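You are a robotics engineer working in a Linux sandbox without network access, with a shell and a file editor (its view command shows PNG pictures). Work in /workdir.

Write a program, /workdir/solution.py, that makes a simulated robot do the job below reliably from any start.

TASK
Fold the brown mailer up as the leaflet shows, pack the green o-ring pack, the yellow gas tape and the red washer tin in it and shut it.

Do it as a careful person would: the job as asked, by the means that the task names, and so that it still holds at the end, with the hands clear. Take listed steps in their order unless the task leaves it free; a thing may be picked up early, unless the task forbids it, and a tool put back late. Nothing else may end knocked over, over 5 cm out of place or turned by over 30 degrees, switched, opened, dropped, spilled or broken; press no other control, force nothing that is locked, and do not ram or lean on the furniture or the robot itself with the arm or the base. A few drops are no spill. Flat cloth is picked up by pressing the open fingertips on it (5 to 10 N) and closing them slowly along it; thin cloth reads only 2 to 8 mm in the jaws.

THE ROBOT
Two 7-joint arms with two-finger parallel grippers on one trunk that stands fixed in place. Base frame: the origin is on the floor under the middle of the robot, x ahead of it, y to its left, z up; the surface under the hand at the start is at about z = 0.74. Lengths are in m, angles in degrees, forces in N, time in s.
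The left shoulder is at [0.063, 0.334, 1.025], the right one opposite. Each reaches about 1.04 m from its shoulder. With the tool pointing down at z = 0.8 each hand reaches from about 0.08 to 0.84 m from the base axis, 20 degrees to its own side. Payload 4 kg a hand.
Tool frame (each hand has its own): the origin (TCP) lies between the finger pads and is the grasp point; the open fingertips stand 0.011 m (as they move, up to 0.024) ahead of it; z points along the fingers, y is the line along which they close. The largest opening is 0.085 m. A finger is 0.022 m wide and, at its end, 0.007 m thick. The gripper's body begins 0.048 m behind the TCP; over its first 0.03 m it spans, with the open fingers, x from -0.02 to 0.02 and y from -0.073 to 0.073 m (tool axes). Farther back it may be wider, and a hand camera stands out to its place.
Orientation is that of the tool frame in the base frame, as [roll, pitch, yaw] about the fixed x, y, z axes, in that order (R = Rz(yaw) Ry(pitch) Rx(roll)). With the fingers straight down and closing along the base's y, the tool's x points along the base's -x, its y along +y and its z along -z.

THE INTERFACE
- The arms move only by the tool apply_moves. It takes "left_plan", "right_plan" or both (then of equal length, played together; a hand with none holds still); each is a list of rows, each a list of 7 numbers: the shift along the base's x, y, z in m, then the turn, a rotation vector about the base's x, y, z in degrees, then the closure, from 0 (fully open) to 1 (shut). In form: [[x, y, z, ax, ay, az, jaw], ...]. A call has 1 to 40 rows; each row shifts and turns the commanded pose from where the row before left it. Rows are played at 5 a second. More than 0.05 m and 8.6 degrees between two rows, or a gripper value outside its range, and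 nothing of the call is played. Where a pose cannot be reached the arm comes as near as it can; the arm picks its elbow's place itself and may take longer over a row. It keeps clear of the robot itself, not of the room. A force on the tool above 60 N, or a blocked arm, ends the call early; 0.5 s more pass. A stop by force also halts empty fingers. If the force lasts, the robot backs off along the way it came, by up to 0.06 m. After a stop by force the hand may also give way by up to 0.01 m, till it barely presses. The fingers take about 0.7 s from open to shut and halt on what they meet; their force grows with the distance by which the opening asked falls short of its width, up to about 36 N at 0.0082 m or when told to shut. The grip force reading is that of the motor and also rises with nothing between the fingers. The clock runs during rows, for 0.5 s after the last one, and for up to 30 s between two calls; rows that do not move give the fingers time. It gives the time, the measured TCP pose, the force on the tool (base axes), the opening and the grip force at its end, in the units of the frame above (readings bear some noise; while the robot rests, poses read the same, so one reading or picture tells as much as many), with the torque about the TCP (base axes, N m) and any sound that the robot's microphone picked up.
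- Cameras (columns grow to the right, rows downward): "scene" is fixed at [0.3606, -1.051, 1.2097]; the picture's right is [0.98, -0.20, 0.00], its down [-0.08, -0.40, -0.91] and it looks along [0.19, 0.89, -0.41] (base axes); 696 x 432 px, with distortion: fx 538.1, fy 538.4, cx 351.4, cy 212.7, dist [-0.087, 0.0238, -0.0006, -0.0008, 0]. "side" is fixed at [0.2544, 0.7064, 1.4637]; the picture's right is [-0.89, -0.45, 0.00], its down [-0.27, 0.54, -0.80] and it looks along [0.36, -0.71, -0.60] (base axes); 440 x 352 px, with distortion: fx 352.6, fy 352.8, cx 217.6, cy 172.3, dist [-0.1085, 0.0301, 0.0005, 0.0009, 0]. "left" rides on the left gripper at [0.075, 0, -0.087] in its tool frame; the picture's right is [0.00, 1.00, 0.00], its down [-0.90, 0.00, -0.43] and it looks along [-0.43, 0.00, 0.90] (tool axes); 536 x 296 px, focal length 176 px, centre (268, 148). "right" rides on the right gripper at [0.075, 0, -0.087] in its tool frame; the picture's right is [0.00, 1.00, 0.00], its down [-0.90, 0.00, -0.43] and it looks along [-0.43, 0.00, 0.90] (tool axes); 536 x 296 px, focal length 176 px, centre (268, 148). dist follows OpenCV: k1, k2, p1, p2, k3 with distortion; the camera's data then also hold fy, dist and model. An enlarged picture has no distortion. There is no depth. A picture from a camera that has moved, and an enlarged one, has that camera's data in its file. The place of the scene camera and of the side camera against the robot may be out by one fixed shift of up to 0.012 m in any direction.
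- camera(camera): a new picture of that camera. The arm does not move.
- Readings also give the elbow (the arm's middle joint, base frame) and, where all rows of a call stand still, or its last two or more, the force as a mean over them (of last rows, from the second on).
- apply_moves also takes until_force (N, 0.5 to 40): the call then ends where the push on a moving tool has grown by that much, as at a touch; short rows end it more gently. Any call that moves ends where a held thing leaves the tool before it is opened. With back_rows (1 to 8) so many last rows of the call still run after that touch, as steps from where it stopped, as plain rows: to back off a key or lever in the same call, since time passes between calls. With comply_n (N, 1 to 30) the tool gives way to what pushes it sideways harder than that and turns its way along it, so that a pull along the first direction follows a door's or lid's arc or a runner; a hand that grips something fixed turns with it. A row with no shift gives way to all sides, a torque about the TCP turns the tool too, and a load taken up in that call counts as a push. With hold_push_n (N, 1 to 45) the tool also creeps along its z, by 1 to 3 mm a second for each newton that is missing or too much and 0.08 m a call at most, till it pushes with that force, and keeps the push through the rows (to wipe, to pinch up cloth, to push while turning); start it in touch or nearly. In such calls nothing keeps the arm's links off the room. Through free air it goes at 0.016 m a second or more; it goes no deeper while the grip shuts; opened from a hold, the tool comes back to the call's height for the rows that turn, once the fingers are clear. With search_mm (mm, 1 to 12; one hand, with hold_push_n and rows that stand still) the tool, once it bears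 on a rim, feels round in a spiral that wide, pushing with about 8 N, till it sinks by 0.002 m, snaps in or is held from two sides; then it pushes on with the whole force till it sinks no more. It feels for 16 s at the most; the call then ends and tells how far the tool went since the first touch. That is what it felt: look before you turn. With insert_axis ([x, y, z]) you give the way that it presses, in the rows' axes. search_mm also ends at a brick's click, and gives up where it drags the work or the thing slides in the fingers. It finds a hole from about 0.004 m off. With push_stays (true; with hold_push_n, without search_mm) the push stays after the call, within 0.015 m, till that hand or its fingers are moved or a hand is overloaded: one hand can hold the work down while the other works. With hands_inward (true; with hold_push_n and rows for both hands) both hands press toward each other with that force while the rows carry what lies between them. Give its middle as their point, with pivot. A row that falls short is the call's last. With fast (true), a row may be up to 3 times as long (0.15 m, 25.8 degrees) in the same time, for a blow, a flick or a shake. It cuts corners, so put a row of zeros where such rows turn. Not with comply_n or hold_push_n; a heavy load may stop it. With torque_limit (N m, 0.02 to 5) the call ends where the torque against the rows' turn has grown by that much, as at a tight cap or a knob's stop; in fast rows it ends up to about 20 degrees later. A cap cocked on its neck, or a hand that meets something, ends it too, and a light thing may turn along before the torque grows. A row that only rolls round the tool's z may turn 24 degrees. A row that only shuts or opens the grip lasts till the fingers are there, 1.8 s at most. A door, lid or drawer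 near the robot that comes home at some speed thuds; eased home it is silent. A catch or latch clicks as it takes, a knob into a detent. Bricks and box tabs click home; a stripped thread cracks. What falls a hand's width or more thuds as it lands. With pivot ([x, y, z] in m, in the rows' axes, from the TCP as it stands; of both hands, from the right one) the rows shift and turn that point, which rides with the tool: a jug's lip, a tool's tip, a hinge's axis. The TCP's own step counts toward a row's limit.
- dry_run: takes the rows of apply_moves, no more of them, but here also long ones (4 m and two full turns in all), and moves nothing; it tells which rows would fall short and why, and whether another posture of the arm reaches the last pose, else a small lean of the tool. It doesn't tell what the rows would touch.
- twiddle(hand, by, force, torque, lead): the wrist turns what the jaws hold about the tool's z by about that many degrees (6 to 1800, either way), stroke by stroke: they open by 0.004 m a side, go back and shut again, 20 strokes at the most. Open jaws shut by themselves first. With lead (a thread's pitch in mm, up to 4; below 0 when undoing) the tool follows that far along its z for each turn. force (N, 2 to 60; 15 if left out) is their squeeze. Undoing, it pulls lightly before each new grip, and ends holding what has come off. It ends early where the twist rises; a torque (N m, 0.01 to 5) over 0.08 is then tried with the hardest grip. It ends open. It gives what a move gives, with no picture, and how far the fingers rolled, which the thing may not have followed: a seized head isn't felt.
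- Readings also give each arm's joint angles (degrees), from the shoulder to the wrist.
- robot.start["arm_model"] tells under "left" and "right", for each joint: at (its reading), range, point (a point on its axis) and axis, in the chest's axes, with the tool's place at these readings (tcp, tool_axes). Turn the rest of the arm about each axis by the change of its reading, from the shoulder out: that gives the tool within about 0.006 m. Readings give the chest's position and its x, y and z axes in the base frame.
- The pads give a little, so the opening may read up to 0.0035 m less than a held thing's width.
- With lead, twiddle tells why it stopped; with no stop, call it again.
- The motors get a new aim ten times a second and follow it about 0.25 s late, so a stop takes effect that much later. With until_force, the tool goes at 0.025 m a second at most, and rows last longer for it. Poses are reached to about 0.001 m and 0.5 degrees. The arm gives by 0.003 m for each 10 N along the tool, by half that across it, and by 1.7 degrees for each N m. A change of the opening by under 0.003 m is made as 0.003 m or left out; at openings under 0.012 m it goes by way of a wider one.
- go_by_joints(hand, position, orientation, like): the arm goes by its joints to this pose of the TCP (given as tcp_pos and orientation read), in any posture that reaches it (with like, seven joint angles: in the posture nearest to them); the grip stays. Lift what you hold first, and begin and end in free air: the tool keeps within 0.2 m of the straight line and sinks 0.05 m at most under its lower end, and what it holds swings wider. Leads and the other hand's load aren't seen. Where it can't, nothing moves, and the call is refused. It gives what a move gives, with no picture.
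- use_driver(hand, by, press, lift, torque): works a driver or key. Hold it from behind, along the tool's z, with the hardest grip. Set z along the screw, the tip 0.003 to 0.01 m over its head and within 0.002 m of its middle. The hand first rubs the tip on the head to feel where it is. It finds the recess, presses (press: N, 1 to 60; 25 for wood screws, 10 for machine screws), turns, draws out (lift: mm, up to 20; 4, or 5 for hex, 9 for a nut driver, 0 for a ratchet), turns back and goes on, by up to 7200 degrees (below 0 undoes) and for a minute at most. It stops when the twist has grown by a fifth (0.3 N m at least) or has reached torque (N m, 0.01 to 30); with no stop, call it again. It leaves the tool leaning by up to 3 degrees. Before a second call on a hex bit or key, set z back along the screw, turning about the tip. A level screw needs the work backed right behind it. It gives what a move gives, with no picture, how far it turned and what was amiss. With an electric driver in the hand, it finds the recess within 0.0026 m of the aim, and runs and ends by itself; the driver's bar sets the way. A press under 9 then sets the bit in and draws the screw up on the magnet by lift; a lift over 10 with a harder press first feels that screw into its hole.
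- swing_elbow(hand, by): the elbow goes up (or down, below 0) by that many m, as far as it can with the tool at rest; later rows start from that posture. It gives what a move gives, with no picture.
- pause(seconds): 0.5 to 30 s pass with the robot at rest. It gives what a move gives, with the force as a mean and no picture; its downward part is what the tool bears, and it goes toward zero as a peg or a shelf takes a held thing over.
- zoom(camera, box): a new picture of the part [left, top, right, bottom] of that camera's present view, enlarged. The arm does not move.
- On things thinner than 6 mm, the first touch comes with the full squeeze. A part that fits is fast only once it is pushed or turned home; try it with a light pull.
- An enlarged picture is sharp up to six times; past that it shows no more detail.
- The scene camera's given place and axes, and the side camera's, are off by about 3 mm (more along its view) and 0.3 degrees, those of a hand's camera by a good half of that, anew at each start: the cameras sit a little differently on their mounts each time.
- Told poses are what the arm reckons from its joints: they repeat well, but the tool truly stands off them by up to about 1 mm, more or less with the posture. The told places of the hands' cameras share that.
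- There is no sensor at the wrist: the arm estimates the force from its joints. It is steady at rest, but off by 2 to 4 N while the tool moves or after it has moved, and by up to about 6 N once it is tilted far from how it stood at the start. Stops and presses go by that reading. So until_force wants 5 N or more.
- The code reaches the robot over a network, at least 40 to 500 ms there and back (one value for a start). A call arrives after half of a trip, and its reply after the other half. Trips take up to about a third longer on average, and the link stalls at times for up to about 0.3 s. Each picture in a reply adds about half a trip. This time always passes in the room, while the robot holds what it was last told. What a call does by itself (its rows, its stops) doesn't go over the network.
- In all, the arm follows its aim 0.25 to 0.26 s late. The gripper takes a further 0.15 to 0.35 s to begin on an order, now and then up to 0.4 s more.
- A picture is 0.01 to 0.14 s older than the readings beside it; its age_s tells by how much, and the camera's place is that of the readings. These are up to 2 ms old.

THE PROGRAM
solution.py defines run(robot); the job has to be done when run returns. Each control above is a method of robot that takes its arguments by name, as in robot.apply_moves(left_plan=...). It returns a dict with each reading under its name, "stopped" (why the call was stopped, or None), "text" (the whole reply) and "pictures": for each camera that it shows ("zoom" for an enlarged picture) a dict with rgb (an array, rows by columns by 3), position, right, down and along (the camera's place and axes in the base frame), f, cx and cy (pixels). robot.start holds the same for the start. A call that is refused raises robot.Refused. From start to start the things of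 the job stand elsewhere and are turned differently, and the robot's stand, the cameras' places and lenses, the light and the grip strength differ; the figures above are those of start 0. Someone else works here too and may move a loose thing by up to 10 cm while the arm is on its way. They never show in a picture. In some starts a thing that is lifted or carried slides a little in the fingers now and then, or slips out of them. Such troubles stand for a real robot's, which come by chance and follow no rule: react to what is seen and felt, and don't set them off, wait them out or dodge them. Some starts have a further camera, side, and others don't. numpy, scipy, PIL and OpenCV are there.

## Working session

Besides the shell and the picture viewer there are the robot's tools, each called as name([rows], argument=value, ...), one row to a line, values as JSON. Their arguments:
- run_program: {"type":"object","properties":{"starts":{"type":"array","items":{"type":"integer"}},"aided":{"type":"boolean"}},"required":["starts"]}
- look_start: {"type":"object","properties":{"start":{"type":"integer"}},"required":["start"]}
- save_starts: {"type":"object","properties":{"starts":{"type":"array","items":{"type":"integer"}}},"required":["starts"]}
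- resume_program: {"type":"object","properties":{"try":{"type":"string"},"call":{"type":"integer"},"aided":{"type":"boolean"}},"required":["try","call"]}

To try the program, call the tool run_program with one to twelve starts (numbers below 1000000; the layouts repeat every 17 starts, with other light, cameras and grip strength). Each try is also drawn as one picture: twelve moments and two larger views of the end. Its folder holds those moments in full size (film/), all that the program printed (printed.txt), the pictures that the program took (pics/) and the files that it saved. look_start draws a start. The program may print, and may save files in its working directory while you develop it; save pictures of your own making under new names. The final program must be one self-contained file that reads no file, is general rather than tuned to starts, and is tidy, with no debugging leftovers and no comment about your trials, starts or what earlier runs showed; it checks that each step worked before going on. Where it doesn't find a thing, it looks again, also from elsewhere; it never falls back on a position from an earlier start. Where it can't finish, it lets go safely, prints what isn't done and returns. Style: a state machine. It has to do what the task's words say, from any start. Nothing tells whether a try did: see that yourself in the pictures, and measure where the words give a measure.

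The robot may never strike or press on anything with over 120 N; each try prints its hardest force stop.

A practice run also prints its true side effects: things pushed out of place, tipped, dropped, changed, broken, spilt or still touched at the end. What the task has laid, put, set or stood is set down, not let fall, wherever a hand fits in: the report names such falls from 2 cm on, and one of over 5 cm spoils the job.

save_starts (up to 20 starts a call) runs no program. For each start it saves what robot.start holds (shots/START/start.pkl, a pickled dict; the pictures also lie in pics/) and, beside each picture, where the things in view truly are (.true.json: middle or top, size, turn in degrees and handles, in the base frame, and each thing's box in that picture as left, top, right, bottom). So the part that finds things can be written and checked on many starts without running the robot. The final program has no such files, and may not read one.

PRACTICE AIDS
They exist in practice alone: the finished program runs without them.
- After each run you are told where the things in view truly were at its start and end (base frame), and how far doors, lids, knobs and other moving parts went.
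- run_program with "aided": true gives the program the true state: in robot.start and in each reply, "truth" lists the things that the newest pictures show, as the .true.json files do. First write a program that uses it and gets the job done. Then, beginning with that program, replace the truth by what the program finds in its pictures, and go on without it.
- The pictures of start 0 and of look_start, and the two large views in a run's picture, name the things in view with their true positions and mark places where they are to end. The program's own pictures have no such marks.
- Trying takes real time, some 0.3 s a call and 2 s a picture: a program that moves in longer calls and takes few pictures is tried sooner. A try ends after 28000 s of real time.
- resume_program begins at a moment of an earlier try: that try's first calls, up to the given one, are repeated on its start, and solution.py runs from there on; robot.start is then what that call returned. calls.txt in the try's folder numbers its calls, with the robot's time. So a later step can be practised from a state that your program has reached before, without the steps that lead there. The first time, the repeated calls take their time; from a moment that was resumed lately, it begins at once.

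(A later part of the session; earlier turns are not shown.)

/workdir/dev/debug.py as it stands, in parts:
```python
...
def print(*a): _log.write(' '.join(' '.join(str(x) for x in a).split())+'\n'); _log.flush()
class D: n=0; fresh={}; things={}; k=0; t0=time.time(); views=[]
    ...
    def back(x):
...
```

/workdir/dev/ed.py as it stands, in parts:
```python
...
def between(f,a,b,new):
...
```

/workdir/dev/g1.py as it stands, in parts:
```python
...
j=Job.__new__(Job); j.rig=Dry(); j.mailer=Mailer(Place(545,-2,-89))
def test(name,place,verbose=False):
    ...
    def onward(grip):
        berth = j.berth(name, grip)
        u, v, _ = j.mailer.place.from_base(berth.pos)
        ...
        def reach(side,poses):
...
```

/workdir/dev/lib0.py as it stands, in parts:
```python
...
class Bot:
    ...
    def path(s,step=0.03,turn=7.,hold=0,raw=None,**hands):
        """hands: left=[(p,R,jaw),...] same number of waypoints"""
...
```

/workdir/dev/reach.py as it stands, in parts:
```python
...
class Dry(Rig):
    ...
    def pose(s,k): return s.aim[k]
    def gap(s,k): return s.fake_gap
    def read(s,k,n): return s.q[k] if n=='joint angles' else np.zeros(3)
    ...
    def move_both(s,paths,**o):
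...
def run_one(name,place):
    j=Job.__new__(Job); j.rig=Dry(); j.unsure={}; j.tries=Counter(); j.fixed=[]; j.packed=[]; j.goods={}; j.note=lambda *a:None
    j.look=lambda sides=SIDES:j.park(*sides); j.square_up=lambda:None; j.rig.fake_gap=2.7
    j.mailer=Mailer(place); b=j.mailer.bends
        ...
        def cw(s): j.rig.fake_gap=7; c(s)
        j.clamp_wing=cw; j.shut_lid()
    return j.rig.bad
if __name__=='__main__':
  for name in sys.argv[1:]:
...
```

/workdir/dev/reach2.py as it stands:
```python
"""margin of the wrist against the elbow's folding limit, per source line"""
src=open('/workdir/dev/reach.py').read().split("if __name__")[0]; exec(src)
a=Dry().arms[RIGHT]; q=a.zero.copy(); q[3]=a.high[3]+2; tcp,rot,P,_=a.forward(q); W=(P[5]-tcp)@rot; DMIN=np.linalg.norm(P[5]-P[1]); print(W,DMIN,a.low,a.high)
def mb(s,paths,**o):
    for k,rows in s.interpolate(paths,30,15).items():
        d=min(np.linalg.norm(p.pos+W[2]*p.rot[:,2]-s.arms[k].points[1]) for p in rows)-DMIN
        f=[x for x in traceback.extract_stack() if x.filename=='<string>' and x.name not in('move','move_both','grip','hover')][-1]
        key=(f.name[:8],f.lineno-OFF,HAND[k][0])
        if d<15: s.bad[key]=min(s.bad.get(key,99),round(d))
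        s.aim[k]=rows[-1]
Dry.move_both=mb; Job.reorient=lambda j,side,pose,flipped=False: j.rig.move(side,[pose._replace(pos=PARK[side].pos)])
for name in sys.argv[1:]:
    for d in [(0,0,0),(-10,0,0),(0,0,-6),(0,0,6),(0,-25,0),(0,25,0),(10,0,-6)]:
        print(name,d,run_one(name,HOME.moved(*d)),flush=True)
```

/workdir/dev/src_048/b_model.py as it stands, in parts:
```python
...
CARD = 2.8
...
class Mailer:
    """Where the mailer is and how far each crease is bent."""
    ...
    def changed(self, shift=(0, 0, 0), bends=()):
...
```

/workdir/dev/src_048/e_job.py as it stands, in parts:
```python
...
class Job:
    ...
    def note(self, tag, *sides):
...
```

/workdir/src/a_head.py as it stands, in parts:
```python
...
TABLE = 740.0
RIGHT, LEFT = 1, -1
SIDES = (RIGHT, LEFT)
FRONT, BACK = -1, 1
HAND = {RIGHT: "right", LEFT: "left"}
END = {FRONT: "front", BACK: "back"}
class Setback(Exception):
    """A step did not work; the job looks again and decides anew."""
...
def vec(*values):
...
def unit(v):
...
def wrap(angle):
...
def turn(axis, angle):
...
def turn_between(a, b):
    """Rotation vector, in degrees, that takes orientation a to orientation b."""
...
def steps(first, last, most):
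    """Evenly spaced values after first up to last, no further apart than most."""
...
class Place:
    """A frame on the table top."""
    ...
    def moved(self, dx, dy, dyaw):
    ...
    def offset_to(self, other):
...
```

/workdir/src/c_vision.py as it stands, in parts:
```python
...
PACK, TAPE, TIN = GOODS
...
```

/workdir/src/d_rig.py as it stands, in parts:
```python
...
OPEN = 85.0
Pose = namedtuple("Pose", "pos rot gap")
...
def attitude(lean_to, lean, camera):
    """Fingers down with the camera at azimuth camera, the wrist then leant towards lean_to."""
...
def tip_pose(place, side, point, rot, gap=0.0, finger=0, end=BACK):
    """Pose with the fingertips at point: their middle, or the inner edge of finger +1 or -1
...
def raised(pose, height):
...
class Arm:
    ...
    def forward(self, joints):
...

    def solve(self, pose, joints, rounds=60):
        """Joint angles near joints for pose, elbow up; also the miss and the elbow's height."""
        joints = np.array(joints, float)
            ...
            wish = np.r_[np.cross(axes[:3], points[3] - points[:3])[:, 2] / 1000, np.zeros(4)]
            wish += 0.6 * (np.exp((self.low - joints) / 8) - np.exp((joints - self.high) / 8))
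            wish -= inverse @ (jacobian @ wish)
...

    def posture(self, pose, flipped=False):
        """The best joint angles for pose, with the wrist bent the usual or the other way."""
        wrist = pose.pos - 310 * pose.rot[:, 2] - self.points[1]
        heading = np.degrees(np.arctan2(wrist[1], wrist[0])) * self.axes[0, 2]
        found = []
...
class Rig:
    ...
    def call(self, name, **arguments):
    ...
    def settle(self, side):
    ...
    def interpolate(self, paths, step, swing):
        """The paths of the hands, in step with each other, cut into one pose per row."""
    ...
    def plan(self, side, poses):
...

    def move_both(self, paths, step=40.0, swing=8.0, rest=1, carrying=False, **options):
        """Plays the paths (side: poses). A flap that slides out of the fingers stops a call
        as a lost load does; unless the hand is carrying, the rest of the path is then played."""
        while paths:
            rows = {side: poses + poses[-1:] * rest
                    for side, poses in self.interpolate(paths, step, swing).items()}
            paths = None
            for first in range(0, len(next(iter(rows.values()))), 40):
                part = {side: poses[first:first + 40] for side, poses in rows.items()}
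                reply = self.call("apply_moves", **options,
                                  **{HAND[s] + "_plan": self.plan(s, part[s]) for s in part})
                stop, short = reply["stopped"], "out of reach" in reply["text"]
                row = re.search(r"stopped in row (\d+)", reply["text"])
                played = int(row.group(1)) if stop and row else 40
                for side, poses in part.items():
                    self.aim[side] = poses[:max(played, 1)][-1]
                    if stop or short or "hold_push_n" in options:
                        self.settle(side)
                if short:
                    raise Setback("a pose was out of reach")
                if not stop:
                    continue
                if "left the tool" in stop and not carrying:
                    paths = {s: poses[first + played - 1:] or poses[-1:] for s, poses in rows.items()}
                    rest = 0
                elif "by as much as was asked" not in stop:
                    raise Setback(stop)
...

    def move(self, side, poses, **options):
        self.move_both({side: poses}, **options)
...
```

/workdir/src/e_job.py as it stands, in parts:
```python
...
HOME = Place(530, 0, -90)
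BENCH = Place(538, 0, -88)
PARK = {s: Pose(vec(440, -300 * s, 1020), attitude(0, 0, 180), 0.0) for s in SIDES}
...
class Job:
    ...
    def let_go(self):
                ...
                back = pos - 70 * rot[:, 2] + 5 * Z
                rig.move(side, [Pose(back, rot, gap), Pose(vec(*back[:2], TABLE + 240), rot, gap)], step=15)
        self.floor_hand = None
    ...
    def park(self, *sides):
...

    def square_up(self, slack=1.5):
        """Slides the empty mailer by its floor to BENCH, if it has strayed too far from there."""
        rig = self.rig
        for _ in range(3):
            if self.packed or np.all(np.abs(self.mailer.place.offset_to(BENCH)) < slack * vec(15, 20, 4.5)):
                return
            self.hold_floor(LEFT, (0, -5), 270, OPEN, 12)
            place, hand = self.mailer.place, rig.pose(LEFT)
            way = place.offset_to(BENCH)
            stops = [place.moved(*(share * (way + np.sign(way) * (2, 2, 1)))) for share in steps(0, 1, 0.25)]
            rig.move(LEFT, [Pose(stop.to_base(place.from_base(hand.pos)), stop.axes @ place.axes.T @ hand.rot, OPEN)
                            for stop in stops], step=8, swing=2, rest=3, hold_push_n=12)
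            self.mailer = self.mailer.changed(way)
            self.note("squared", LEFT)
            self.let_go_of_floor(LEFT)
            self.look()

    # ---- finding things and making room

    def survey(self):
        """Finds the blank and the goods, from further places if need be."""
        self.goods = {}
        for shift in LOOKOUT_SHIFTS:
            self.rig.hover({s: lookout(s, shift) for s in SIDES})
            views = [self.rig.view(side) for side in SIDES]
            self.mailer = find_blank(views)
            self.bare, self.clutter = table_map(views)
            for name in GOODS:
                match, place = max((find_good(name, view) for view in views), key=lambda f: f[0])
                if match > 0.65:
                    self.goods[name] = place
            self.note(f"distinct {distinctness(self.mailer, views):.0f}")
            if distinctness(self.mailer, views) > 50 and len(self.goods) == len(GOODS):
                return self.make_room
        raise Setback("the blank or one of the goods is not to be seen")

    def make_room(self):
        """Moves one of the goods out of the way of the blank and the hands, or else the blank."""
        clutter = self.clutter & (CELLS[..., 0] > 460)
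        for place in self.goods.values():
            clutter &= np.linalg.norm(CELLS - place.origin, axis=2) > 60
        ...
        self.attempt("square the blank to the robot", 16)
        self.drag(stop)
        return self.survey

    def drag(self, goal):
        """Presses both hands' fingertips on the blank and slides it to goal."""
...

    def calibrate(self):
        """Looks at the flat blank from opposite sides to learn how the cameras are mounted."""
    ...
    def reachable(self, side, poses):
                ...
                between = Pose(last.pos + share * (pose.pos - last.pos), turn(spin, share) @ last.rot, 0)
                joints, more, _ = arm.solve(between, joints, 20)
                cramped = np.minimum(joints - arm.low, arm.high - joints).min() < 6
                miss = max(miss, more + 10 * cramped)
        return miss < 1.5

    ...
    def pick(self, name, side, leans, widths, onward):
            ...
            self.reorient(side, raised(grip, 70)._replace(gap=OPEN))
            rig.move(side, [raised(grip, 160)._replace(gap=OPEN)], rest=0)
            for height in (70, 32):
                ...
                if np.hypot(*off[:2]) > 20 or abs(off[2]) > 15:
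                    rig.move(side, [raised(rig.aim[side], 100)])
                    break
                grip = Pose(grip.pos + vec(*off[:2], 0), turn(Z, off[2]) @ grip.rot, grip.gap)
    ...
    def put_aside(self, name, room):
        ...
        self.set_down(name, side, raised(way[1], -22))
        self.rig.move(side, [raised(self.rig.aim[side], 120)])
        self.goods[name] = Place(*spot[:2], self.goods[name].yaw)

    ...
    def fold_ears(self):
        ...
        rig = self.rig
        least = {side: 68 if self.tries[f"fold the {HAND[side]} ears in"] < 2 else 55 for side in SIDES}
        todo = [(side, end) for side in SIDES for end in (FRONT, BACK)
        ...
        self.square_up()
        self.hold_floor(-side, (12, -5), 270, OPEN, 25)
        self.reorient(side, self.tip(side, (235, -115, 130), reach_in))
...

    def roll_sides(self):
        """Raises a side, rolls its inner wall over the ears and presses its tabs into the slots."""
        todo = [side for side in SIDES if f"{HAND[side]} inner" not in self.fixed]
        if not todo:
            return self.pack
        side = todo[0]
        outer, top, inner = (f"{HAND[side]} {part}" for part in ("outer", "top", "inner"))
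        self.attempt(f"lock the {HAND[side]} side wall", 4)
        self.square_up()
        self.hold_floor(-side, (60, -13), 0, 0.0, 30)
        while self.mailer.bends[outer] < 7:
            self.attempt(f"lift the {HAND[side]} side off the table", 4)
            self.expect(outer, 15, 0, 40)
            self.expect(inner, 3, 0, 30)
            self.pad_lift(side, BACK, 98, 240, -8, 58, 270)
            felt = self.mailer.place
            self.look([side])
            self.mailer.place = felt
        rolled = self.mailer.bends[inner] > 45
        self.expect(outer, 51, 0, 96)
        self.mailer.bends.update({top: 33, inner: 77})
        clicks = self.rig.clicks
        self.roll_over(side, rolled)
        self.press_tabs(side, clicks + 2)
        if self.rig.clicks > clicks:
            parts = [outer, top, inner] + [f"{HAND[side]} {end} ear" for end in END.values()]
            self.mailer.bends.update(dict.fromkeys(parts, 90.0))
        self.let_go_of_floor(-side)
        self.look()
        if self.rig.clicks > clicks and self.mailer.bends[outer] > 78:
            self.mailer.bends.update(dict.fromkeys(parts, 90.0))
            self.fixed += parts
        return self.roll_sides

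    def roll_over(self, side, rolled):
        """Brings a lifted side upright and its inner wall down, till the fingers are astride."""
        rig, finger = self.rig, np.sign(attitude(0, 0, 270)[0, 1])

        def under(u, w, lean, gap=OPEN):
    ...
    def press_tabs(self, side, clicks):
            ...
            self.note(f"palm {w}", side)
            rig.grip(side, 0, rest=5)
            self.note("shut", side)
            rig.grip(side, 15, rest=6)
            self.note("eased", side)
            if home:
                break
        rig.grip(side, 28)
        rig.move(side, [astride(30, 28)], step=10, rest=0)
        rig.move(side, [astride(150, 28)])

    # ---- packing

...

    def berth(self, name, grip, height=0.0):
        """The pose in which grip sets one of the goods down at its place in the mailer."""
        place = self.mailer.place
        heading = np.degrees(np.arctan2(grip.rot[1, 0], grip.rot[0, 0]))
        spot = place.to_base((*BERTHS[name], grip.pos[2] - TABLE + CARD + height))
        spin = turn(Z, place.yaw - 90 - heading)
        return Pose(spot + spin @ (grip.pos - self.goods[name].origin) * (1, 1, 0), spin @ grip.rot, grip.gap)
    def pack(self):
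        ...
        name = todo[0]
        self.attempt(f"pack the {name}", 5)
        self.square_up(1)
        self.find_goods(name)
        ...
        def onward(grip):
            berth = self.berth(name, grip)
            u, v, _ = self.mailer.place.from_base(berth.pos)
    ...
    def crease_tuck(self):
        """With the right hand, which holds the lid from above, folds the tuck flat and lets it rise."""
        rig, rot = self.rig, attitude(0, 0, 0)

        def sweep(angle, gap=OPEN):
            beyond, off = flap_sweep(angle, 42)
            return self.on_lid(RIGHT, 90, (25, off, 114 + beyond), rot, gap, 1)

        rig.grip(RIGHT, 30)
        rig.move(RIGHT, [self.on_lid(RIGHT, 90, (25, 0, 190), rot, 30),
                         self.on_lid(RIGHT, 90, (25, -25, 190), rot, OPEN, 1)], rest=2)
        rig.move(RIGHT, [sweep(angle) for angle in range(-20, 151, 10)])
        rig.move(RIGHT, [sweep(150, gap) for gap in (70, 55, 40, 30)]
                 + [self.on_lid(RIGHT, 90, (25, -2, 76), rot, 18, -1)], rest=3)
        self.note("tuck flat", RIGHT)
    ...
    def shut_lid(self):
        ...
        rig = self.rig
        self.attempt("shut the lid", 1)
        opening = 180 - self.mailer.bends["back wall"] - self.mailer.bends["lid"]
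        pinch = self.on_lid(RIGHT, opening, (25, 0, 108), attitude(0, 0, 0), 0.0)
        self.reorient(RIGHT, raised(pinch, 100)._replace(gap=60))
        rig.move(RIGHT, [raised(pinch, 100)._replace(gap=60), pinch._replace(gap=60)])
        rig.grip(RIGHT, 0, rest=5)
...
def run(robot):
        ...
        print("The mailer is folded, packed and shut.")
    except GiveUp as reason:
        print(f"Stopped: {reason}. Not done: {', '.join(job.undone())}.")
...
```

```bash
cd /workdir; cp -r src dev/src_051; cat > /tmp/e.py <<'EOF'
import sys; sys.path.insert(0,'dev'); from ed import *
# --- rig
sub('d_rig.py','''    def solve(self, pose, joints, rounds=60):
        """Joint angles near joints for pose, elbow up; also the miss and the elbow's height."""''','''    def wrist(self, pose):
        """Where the wrist is in that pose, from the shoulder."""
        return pose.pos - 310 * pose.rot[:, 2] - self.points[1]

    def drawn_in(self, pose):
        """That pose, moved level towards the shoulder if it would stretch the arm out."""
        wrist = self.wrist(pose)
        excess = np.hypot(*wrist[:2]) - np.sqrt(max(715 ** 2 - wrist[2] ** 2, 0))
        return pose._replace(pos=pose.pos - max(excess, 0) * unit(wrist * (1, 1, 0)))

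    def solve(self, pose, joints, rounds=60, elbow_up=1.0):
        """Joint angles near joints for pose; also the miss and the elbow's height."""''')
sub('d_rig.py','''            wish += 0.6 * (''','''            wish = elbow_up * wish + 0.6 * (''')
sub('d_rig.py','''        wrist = pose.pos - 310 * pose.rot[:, 2] - self.points[1]
        heading''','''        wrist = self.wrist(pose)
        heading''')
between('d_rig.py','    def move_both(self, paths','    def move(self, side','''    def move_both(self, paths, step=40.0, swing=8.0, rest=1, carrying=False, **options):
        """Plays the paths (side: poses). A flap that slides out of the fingers stops a call
        as a lost load does; unless the hand is carrying, the rest of the path is then played."""
        rows = {side: poses + poses[-1:] * rest
                for side, poses in self.interpolate(paths, step, swing).items()}
        while any(rows.values()):
            reply = self.call("apply_moves", **options,
                              **{HAND[s] + "_plan": self.plan(s, rows[s][:40]) for s in rows})
            stop, row = reply["stopped"], re.search(r"stopped in row (\\d+)", reply["text"])
            short = np.array(re.findall(r"short by ([\\d.]+) m and ([\\d.]+)", reply["text"]), float)
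            played = max(int(row.group(1)), 1) if stop and row else 40
            for side, poses in rows.items():
                self.aim[side] = poses[:played][-1]
                if stop or short.size or "hold_push_n" in options:
                    self.settle(side)
            if short.size and np.any(short > (0.01, 4)):
                raise Setback("a pose was out of reach")
            if stop and "by as much as was asked" in stop:
                return
            if stop and (carrying or "left the tool" not in stop):
                raise Setback(stop)
            rows = {s: poses[played - bool(stop):] for s, poses in rows.items()}
            if stop or short.size:
                rows = self.interpolate(rows, step, swing)

''')
# --- job
sub('e_job.py','''                rig.move(side, [Pose(back, rot, gap), Pose(vec(*back[:2], TABLE + 240), rot, gap)], step=15)''',
'''                rig.move(side, [rig.arms[side].drawn_in(Pose(point, rot, gap))
                                for point in (back, vec(*back[:2], TABLE + 240))], step=15)''')
sub('e_job.py','''            rig.move(side, [raised(grip, 160)._replace(gap=OPEN)], rest=0)''','''            rig.move(side, [rig.arms[side].drawn_in(raised(grip, 160)._replace(gap=OPEN))], rest=0)''')
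sub('e_job.py','''                    rig.move(side, [raised(rig.aim[side], 100)])
                    break''','''                    rig.move(side, [rig.arms[side].drawn_in(raised(rig.aim[side], 100))])
                    break''')
sub('e_job.py','''        self.rig.move(side, [raised(self.rig.aim[side], 120)])
        self.goods''','''        self.rig.move(side, [raised(self.rig.aim[side], 120)])
        self.goods''')
sub('e_job.py','arm.solve(between, joints, 20)','arm.solve(between, joints, 20, elbow_up=0.1)')
between('e_job.py','    def square_up(self','    # ---- finding things','''    def square_up(self, slack=1.5):
        """Slides the mailer back to BENCH, if it has strayed too far from there."""
        for _ in range(3):
            if np.all(np.abs(self.mailer.place.offset_to(BENCH)) < slack * vec(14, 20, 4.5)):
                return
            if "right inner" in self.fixed:
                self.tow(BENCH)
            elif max(self.mailer.bends[f"{hand} outer"] for hand in HAND.values()) < 7:
                self.park(*SIDES)
                self.drag(BENCH, 150)
            else:
                return
            self.look()

    def drag(self, goal, spread):
        """Presses both hands' fingertips on the flat card, at u = +-spread, and slides it to goal."""
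        rig, start = self.rig, self.mailer.place
        way = start.offset_to(goal)
        hands = Place(start.x, start.y, -90 - way[2] / 2) if abs(wrap(start.yaw + 90)) > 15 else start

        def press(side, share, height=0.0):
            return tip_pose(hands.moved(*(share * way)), side, (spread, 0, CARD + height),
                            attitude(0, 0, 255))

        rig.move_both({s: [press(s, 0, 130), press(s, 0, 4)] for s in SIDES})
        rig.move_both({s: [rig.aim[s]] for s in SIDES}, rest=8, hold_push_n=8)
        depth = {s: rig.aim[s].pos[2] - press(s, 0).pos[2] for s in SIDES}
        give = 5 / (np.hypot(*way[:2]) + spread * np.radians(abs(way[2])))
        rig.move_both({s: [press(s, share, depth[s]) for share in steps(0, 1 + give, 0.1)]
                       for s in SIDES}, step=12, swing=5, rest=2, hold_push_n=8)
        rig.move_both({s: [press(s, 1, depth[s]), press(s, 1, 130)] for s in SIDES})
        self.mailer = self.mailer.changed(way)
        self.note("drag")

    def tow(self, goal):
        """Pinches the finished right wall from above and slides the mailer to goal by it."""
        rig, start = self.rig, self.mailer.place
        way = start.offset_to(goal)

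        def astride(share, w, gap):
            return tip_pose(start.moved(*(share * way)), RIGHT, (94.5, -15, w), attitude(0, 0, 270), gap)

        self.reorient(RIGHT, astride(0, 130, 44))
        rig.move(RIGHT, [astride(0, 200, 44), astride(0, 90, 44)], rest=0)
        rig.move(RIGHT, [astride(0, 40, 44)], step=10, until_force=12)
        rig.grip(RIGHT, 0, rest=5)
        if not 7 < rig.gap(RIGHT) < 13:
            raise Setback("the side wall is not between the fingers")
        rig.move(RIGHT, [astride(share, 40, 0) for share in steps(0, 1, 0.25)], step=12, swing=4, rest=2)
        rig.grip(RIGHT, 30)
        rig.move(RIGHT, [astride(1, 200, 30)])
        self.mailer = self.mailer.changed(way)
        self.note("towed")

''')
between('e_job.py','''    def drag(self, goal):''','    def calibrate','')
sub('e_job.py','self.drag(stop)','self.drag(stop, 115)')
sub('e_job.py','self.hold_floor(-side, (12, -5), 270, OPEN, 25)','self.hold_floor(-side, (17, -1), 270, OPEN, 25)')
sub('e_job.py','least = {side: 68 if self.tries[f"fold the {HAND[side]} ears in"] < 2 else 55 for side in SIDES}','least = {side: 74 if self.tries[f"fold the {HAND[side]} ears in"] < 2 else 55 for side in SIDES}')
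between('e_job.py','    def roll_sides(self','    def roll_over','''    def roll_sides(self):
        """Raises a side, rolls its inner wall over the ears and presses its tabs into the slots."""
        for hand in HAND.values():
            if self.mailer.bends[f"{hand} outer"] < 78:
                self.fixed = [name for name in self.fixed if not name.startswith(hand)]
        todo = [side for side in SIDES if f"{HAND[side]} inner" not in self.fixed]
        if not todo:
            return self.pack
        side = todo[0]
        outer, top, inner = (f"{HAND[side]} {part}" for part in ("outer", "top", "inner"))
        self.attempt(f"lock the {HAND[side]} side wall", 4)
        self.square_up()
        self.hold_floor(-side, (60, -13), 0, 0.0, 30)
        while self.mailer.bends[outer] < 7:
            self.attempt(f"lift the {HAND[side]} side off the table", 7)
            self.expect(outer, 15, 0, 40)
            self.expect(inner, 3, 0, 30)
            self.pad_lift(side, BACK, 98, 240, -8, 58, 270)
            felt = self.mailer.place
            self.look([side])
            self.mailer.place = felt
        rolled = self.mailer.bends[inner] > 45
        self.expect(outer, 51, 0, 96)
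        self.mailer.bends.update({top: 33, inner: 77})
        clicks = self.rig.clicks
        try:
            self.roll_over(side, rolled)
            self.press_tabs(side, clicks + 2)
        finally:
            if self.rig.clicks > clicks:
                parts = [outer, top, inner] + [f"{HAND[side]} {end} ear" for end in END.values()]
                self.mailer.bends.update(dict.fromkeys(parts, 90.0))
                self.fixed += parts
        self.let_go_of_floor(-side)
        self.look()
        return self.roll_sides

''')
between('e_job.py','''            rig.grip(side, 0, rest=5)
            self.note("shut", side)''','''        rig.grip(side, 28)''','''            if home:
                break
            if rig.clicks < clicks and rig.read(side, "ft_force")[2] < 33:
                rig.grip(side, 0, rest=5)
                self.note("shut", side)
                rig.grip(side, 15, rest=6)
''')
between('e_job.py','''        rig, rot = self.rig, attitude(0, 0, 0)

        def sweep''','''        rig.move(RIGHT, [sweep(angle) for angle in range(-20, 151, 10)])''','''        rig, rot = self.rig, attitude(0, 0, 0)

        def sweep(angle, gap=OPEN):
            beyond, off = flap_sweep(angle, 42)
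            leant = attitude(0, np.interp(angle, (-20, 40), (22, 0)), 0)
            return self.on_lid(RIGHT, 90, (25, off, 114 + beyond), leant, gap, 1)

        rig.grip(RIGHT, 30)
        rig.move(RIGHT, [self.on_lid(RIGHT, 90, (25, 0, 150), attitude(0, 12, 0), 30),
                         self.on_lid(RIGHT, 90, (25, 0, 192), attitude(0, 26, 0), 30),
                         self.on_lid(RIGHT, 90, (25, -25, 192), attitude(0, 26, 0), OPEN, 1)], rest=2)
''')
sub('e_job.py','''    except GiveUp as reason:''','''    except Exception as reason:''')
EOF
python3 /tmp/e.py && python3 - <<'EOF'
s=open('/workdir/dev/reach2.py').read()
s=s.replace("""        d=min(np.linalg.norm(p.pos+W[2]*p.rot[:,2]-s.arms[k].points[1]) for p in rows)-DMIN
""","""        ds=[np.linalg.norm(p.pos+W[2]*p.rot[:,2]-s.arms[k].points[1]) for p in rows]; d=min(ds)-DMIN; far=DMAX-max(ds)
""").replace("        s.aim[k]=rows[-1]","        if far<15: s.bad[key+('far',)]=min(s.bad.get(key+('far',),99),round(far))\n        s.aim[k]=rows[-1]")
s=s.replace("def mb(","q[3]=a.low[3]-2; P=a.forward(q)[2]; DMAX=np.linalg.norm(P[5]-P[1]); print(DMAX)\ndef mb(")
s=s.replace("[(0,0,0),(-10,0,0),(0,0,-6),(0,0,6),(0,-25,0),(0,25,0),(10,0,-6)]","[(0,0,0),(-12,0,0),(0,0,-5),(0,0,8),(0,-30,0),(0,30,0),(30,0,0),(40,20,5),(40,20,-5),(40,-20,0)]")
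open('/workdir/dev/reach2.py','w').write(s)
s=open('/workdir/dev/reach.py').read().replace("j.square_up=lambda:None","j.square_up=lambda *a:None").replace("j.clamp_wing=cw; j.shut_lid()","j.clamp_wing=cw\n        try: j.shut_lid()\n        except GiveUp: pass")
open('/workdir/dev/reach.py','w').write(s)
EOF
python3 dev/reach2.py lid roll fold 2>&1 | cut -c1-260
```

```text
[   0.11   -0.1  -309.5 ] 247.29630170499934 [-173. -124. -173.    4. -173. -115. -173.] [173. 124. 173. 143. 173. 115. 173.]
735.0563168877528
lid (0, 0, 0) {}
lid (-12, 0, 0) {}
lid (0, 0, -5) {}
lid (0, 0, 8) {}
lid (0, -30, 0) {}
lid (0, 30, 0) {}
lid (30, 0, 0) {('shut_lid', 860, 'r', 'far'): 11}
lid (40, 20, 5) {('shut_lid', 860, 'r', 'far'): -10, ('crease_t', 843, 'r', 'far'): 4, ('crease_t', 846, 'r', 'far'): 6}
lid (40, 20, -5) {('shut_lid', 860, 'r', 'far'): -1, ('clamp_wi', 815, 'l', 'far'): 9}
lid (40, -20, 0) {('shut_lid', 860, 'r', 'far'): 11}
roll (0, 0, 0) {}
roll (-12, 0, 0) {}
roll (0, 0, -5) {}
roll (0, 0, 8) {}
roll (0, -30, 0) {}
roll (0, 30, 0) {}
roll (30, 0, 0) {}
roll (40, 20, 5) {}
roll (40, 20, -5) {}
roll (40, -20, 0) {}
fold (0, 0, 0) {}
fold (-12, 0, 0) {}
fold (0, 0, -5) {}
fold (0, 0, 8) {}
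fold (0, -30, 0) {}
fold (0, 30, 0) {}
fold (30, 0, 0) {}
fold (40, 20, 5) {}
fold (40, 20, -5) {}
fold (40, -20, 0) {}
```

```bash
cd /workdir; cat > /tmp/e.py <<'EOF'
import sys; sys.path.insert(0,'dev'); from ed import *
sub('e_job.py','''        self.reorient(RIGHT, raised(pinch, 100)._replace(gap=60))
        rig.move(RIGHT, [raised(pinch, 100)._replace(gap=60), pinch._replace(gap=60)])''','''        above = self.on_lid(RIGHT, opening, (25, 0, 208), attitude(0, 22, 0), 60)
        self.reorient(RIGHT, above)
        rig.move(RIGHT, [above, pinch._replace(gap=60)])''')
sub('e_job.py','''        self.attempt("shut the lid", 1)
''','''        self.attempt("shut the lid", 1)
        self.square_up(1)
''')
sub('e_job.py','''        self.attempt(f"pack the {name}", 5)
        self.square_up(1)''','''        self.attempt(f"pack the {name}", 5)
        self.square_up()''')
EOF
python3 /tmp/e.py; python3 dev/g1.py >/dev/null; python3 - <<'EOF'
exec(open('/workdir/dev/g1.py').read().split("if __name__=='__main__':\n    a=")[0])
for p in [(505,-465,75),(505,-465,10),(505,465,105),(770,-272,30),(700,300,80),(450,-300,120),(480,550,60)]:
    print(p,[test(n,Place(*p)) is not None for n in (PACK,TAPE)])
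EOF
python3 dev/b.py
```

```text
(505, -465, 75) [False, True]
(505, -465, 10) [True, True]
(505, 465, 105) [False, True]
(770, -272, 30) [True, True]
(700, 300, 80) [True, True]
(450, -300, 120) [True, True]
(480, 550, 60) [True, True]
```

```bash
cd /workdir; sed -i 's/arm.solve(between, joints, 20)$/arm.solve(between, joints, 20, elbow_up=0.1)/' dev/g1.py; python3 dev/g1.py; grep -n 'joint angles' -m3 runs/051_start4/calls.txt | cut -c1-300; head -c 600 runs/051_start4/calls.txt
```

```text
[-173. -124. -173.    4. -173. -115. -173.] [173. 124. 173. 143. 173. 115. 173.]
first [   2.55   38.27   30.03  100.98  -24.86   47.48 -155.76] 2.678266169363267e-13
   [ 505.  -465.   759.4] [   4.38   47.13   33.31  103.52  -37.83   41.02 -144.93] 0.0
   [ 505.  -465.   789.4] [   7.41   44.79   38.28  102.85  -37.49   45.82 -145.03] 0.0
   [ 519.89 -282.48  790.2 ] [  31.85   45.27   40.97  103.45  -39.76   46.74 -149.72] 0.0
   [ 518.32 -192.49  790.2 ] [  47.98   50.96   52.3   100.34  -48.99   54.53 -154.09] 0.0
   [ 518.06 -177.5   862.2 ] [  56.3    50.44   67.94   96.19  -49.89   69.11 -154.83] 0.0
   [515.    -2.52 862.2 ] [  70.56   71.89   91.74   78.66  -72.52   95.13 -169.84] 0.0
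   [522.   -2.4 852.2] [  69.64   74.21   93.21   77.84  -75.16   96.32 -169.53] 0.0
   [522.   -2.4 762.2] [  69.87   80.21   86.22   81.49  -79.74   87.77 -167.9 ] 0.0
first [-16.32  35.94   1.13 100.2   -0.95  43.88   2.92] 3.2342761497470594e-13
   [ 505.  -465.   759.4] [-16.41  43.52   1.01 102.64  -1.24  33.86   3.16] 0.0
   [ 505.  -465.   789.4] [-16.33  40.13   1.11 101.86  -1.16  38.03   3.1 ] 0.0
   [ 519.89 -282.48  790.2 ] [  34.39   46.82   45.5   103.55  -43.62   48.92 -146.48] 0.0
   [ 518.32 -192.49  790.2 ] [  48.38   51.34   53.13  100.35  -49.66   55.04 -153.57] 0.0
   [ 518.06 -177.5   862.2 ] [  56.34   50.51   68.06   96.19  -49.98   69.19 -154.76] 0.0
   [515.    -2.52 862.2 ] [  70.56   71.89   91.74   78.66  -72.52   95.13 -169.84] 0.0
   [522.   -2.4 852.2] [  69.64   74.21   93.21   77.84  -75.16   96.32 -169.53] 0.0
   [522.   -2.4 762.2] [  69.87   80.21   86.22   81.49  -79.74   87.77 -167.9 ] 0.0
1 0.1 s camera
2 0.2 s camera
3 2.7 s apply_moves
4 2.9 s camera
5 3.1 s camera
6 8.4 s apply_moves
7 10.8 s go_by_joints
8 12.1 s apply_moves
9 14.1 s apply_moves
10 15.7 s apply_moves
11 15.9 s camera
12 17.2 s apply_moves
13 17.3 s camera
14 18.6 s apply_moves
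15 20.4 s apply_moves
16 22.6 s apply_moves
17 24.1 s apply_moves
18 25.5 s apply_moves
19 26.6 s apply_moves
20 28.8 s apply_moves
21 30.8 s apply_moves
22 32.4 s apply_moves
23 33.8 s apply_moves
24 36.5 s go_by_joints
25 37.7 s apply_moves
26 39.8 s apply_moves
27 41.9 s apply_moves
28 43.8 s apply_moves
29 44.0 s camera
30 44.1 s 
```

```bash
cd /workdir; cat > /tmp/e.py <<'EOF'
import sys; sys.path.insert(0,'dev'); from ed import *
sub('e_job.py','''                cramped = np.minimum(joints - arm.low, arm.high - joints).min() < 6
                miss = max(miss, more + 10 * cramped)
''','''                miss = max(miss, more)
''')
EOF
python3 /tmp/e.py; python3 - <<'EOF'
exec(open('/workdir/dev/g1.py').read().split("if __name__=='__main__':\n    a=")[0])
for m in [Place(545,-2,-89),Place(530,20,-94),Place(555,-20,-83)]:
  j.mailer=Mailer(m)
  print([[test(n,Place(*p)) is not None for n in (PACK,TAPE)] for p in [(505,-465,75),(505,-465,10),(505,465,105),(770,-272,30),(700,300,80),(450,-300,120),(480,550,60)]])
EOF
python3 dev/b.py
```

```text
[[True, True], [True, True], [True, True], [True, True], [True, True], [True, True], [True, True]]
[[False, True], [True, True], [True, True], [True, True], [True, True], [True, True], [True, True]]
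[[True, True], [True, True], [False, True], [True, True], [True, True], [True, True], [True, True]]
```

```bash
cd /workdir; cat > /tmp/e.py <<'EOF'
import sys; sys.path.insert(0,'dev'); from ed import *
sub('e_job.py','BENCH = Place(538, 0, -88)','BENCH = Place(538, 0, -89)')
sub('e_job.py','vec(14, 20, 4.5)','vec(14, 20, 3.5)')
sub('e_job.py','''        self.attempt(f"pack the {name}", 5)
        self.square_up()''','''        self.attempt(f"pack the {name}", 5)
        self.square_up(1)''')
sub('e_job.py','''    def berth(self, name, grip, height=0.0):
        """The pose in which grip sets one of the goods down at its place in the mailer."""''','''    def berth(self, name, side, grip):
        """The pose in which grip sets one of the goods down at its place in the mailer:
        square to the mailer, as far as that arm's wrist can roll."""''')
sub('e_job.py','''grip.pos[2] - TABLE + CARD + height))
        spin = turn(Z, place.yaw - 90 - heading)''','''grip.pos[2] - TABLE + CARD))
        spin = turn(Z, 180 + side * max(side * wrap(place.yaw + 90), 0) - heading)''')
sub('e_job.py','berth = self.berth(name, grip)','berth = self.berth(name, side, grip)')
EOF
python3 /tmp/e.py; sed -i 's/j.berth(name, grip)/j.berth(name, side, grip)/' dev/g1.py; python3 - <<'EOF'
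exec(open('/workdir/dev/g1.py').read().split("if __name__=='__main__':\n    a=")[0])
for m in [Place(545,-2,-89),Place(530,20,-93),Place(552,20,-93),Place(555,-20,-85)]:
  j.mailer=Mailer(m)
  print([[test(n,Place(*p)) is not None for n in (PACK,TAPE)] for p in [(505,-465,75),(505,-465,10),(505,465,105),(770,-272,30),(700,300,80),(450,-300,120),(480,550,60)]])
EOF
python3 dev/b.py
```

```text
[[True, True], [True, True], [True, True], [True, True], [True, True], [True, True], [True, True]]
[[True, True], [True, True], [True, True], [True, True], [True, True], [True, True], [True, True]]
[[False, True], [True, True], [True, True], [True, True], [True, True], [True, True], [True, True]]
[[True, True], [True, True], [False, True], [True, True], [True, True], [True, True], [True, True]]
```

```bash
cd /workdir; cat > /tmp/e.py <<'EOF'
import sys; sys.path.insert(0,'dev'); from ed import *
between('e_job.py','    def reachable(self','    def choose_grip','''    def reachable(self, side, poses):
        """Whether the arm reaches the first pose, and from that posture comes close to the others."""
        arm = self.rig.arms[side]
        joints, miss = arm.posture(poses[0])
        if miss > 1.5:
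            return False
        for last, pose in zip(poses, poses[1:]):
            spin = turn_between(last.rot, pose.rot)
            for share in (0.25, 0.5, 0.75, 1):
                between = Pose(last.pos + share * (pose.pos - last.pos), turn(spin, share) @ last.rot, 0)
                joints, miss, _ = arm.solve(between, joints, 20, elbow_up=0.1)
                if miss > 10:
                    return False
        return True

''')
EOF
python3 /tmp/e.py; python3 - <<'EOF'
exec(open('/workdir/dev/g1.py').read().split("if __name__=='__main__':\n    a=")[0])
for m in [Place(552,20,-93),Place(555,-20,-85)]:
  j.mailer=Mailer(m)
  print([[test(n,Place(*p)) is not None for n in (PACK,TAPE)] for p in [(505,-465,75),(505,-465,10),(505,465,105),(770,-272,30),(700,300,80),(450,-300,120),(480,550,60)]])
EOF
python3 dev/b.py
```

```text
[[True, True], [True, True], [True, True], [True, True], [True, True], [True, True], [True, True]]
[[True, True], [True, True], [False, True], [True, True], [True, True], [True, True], [True, True]]
```

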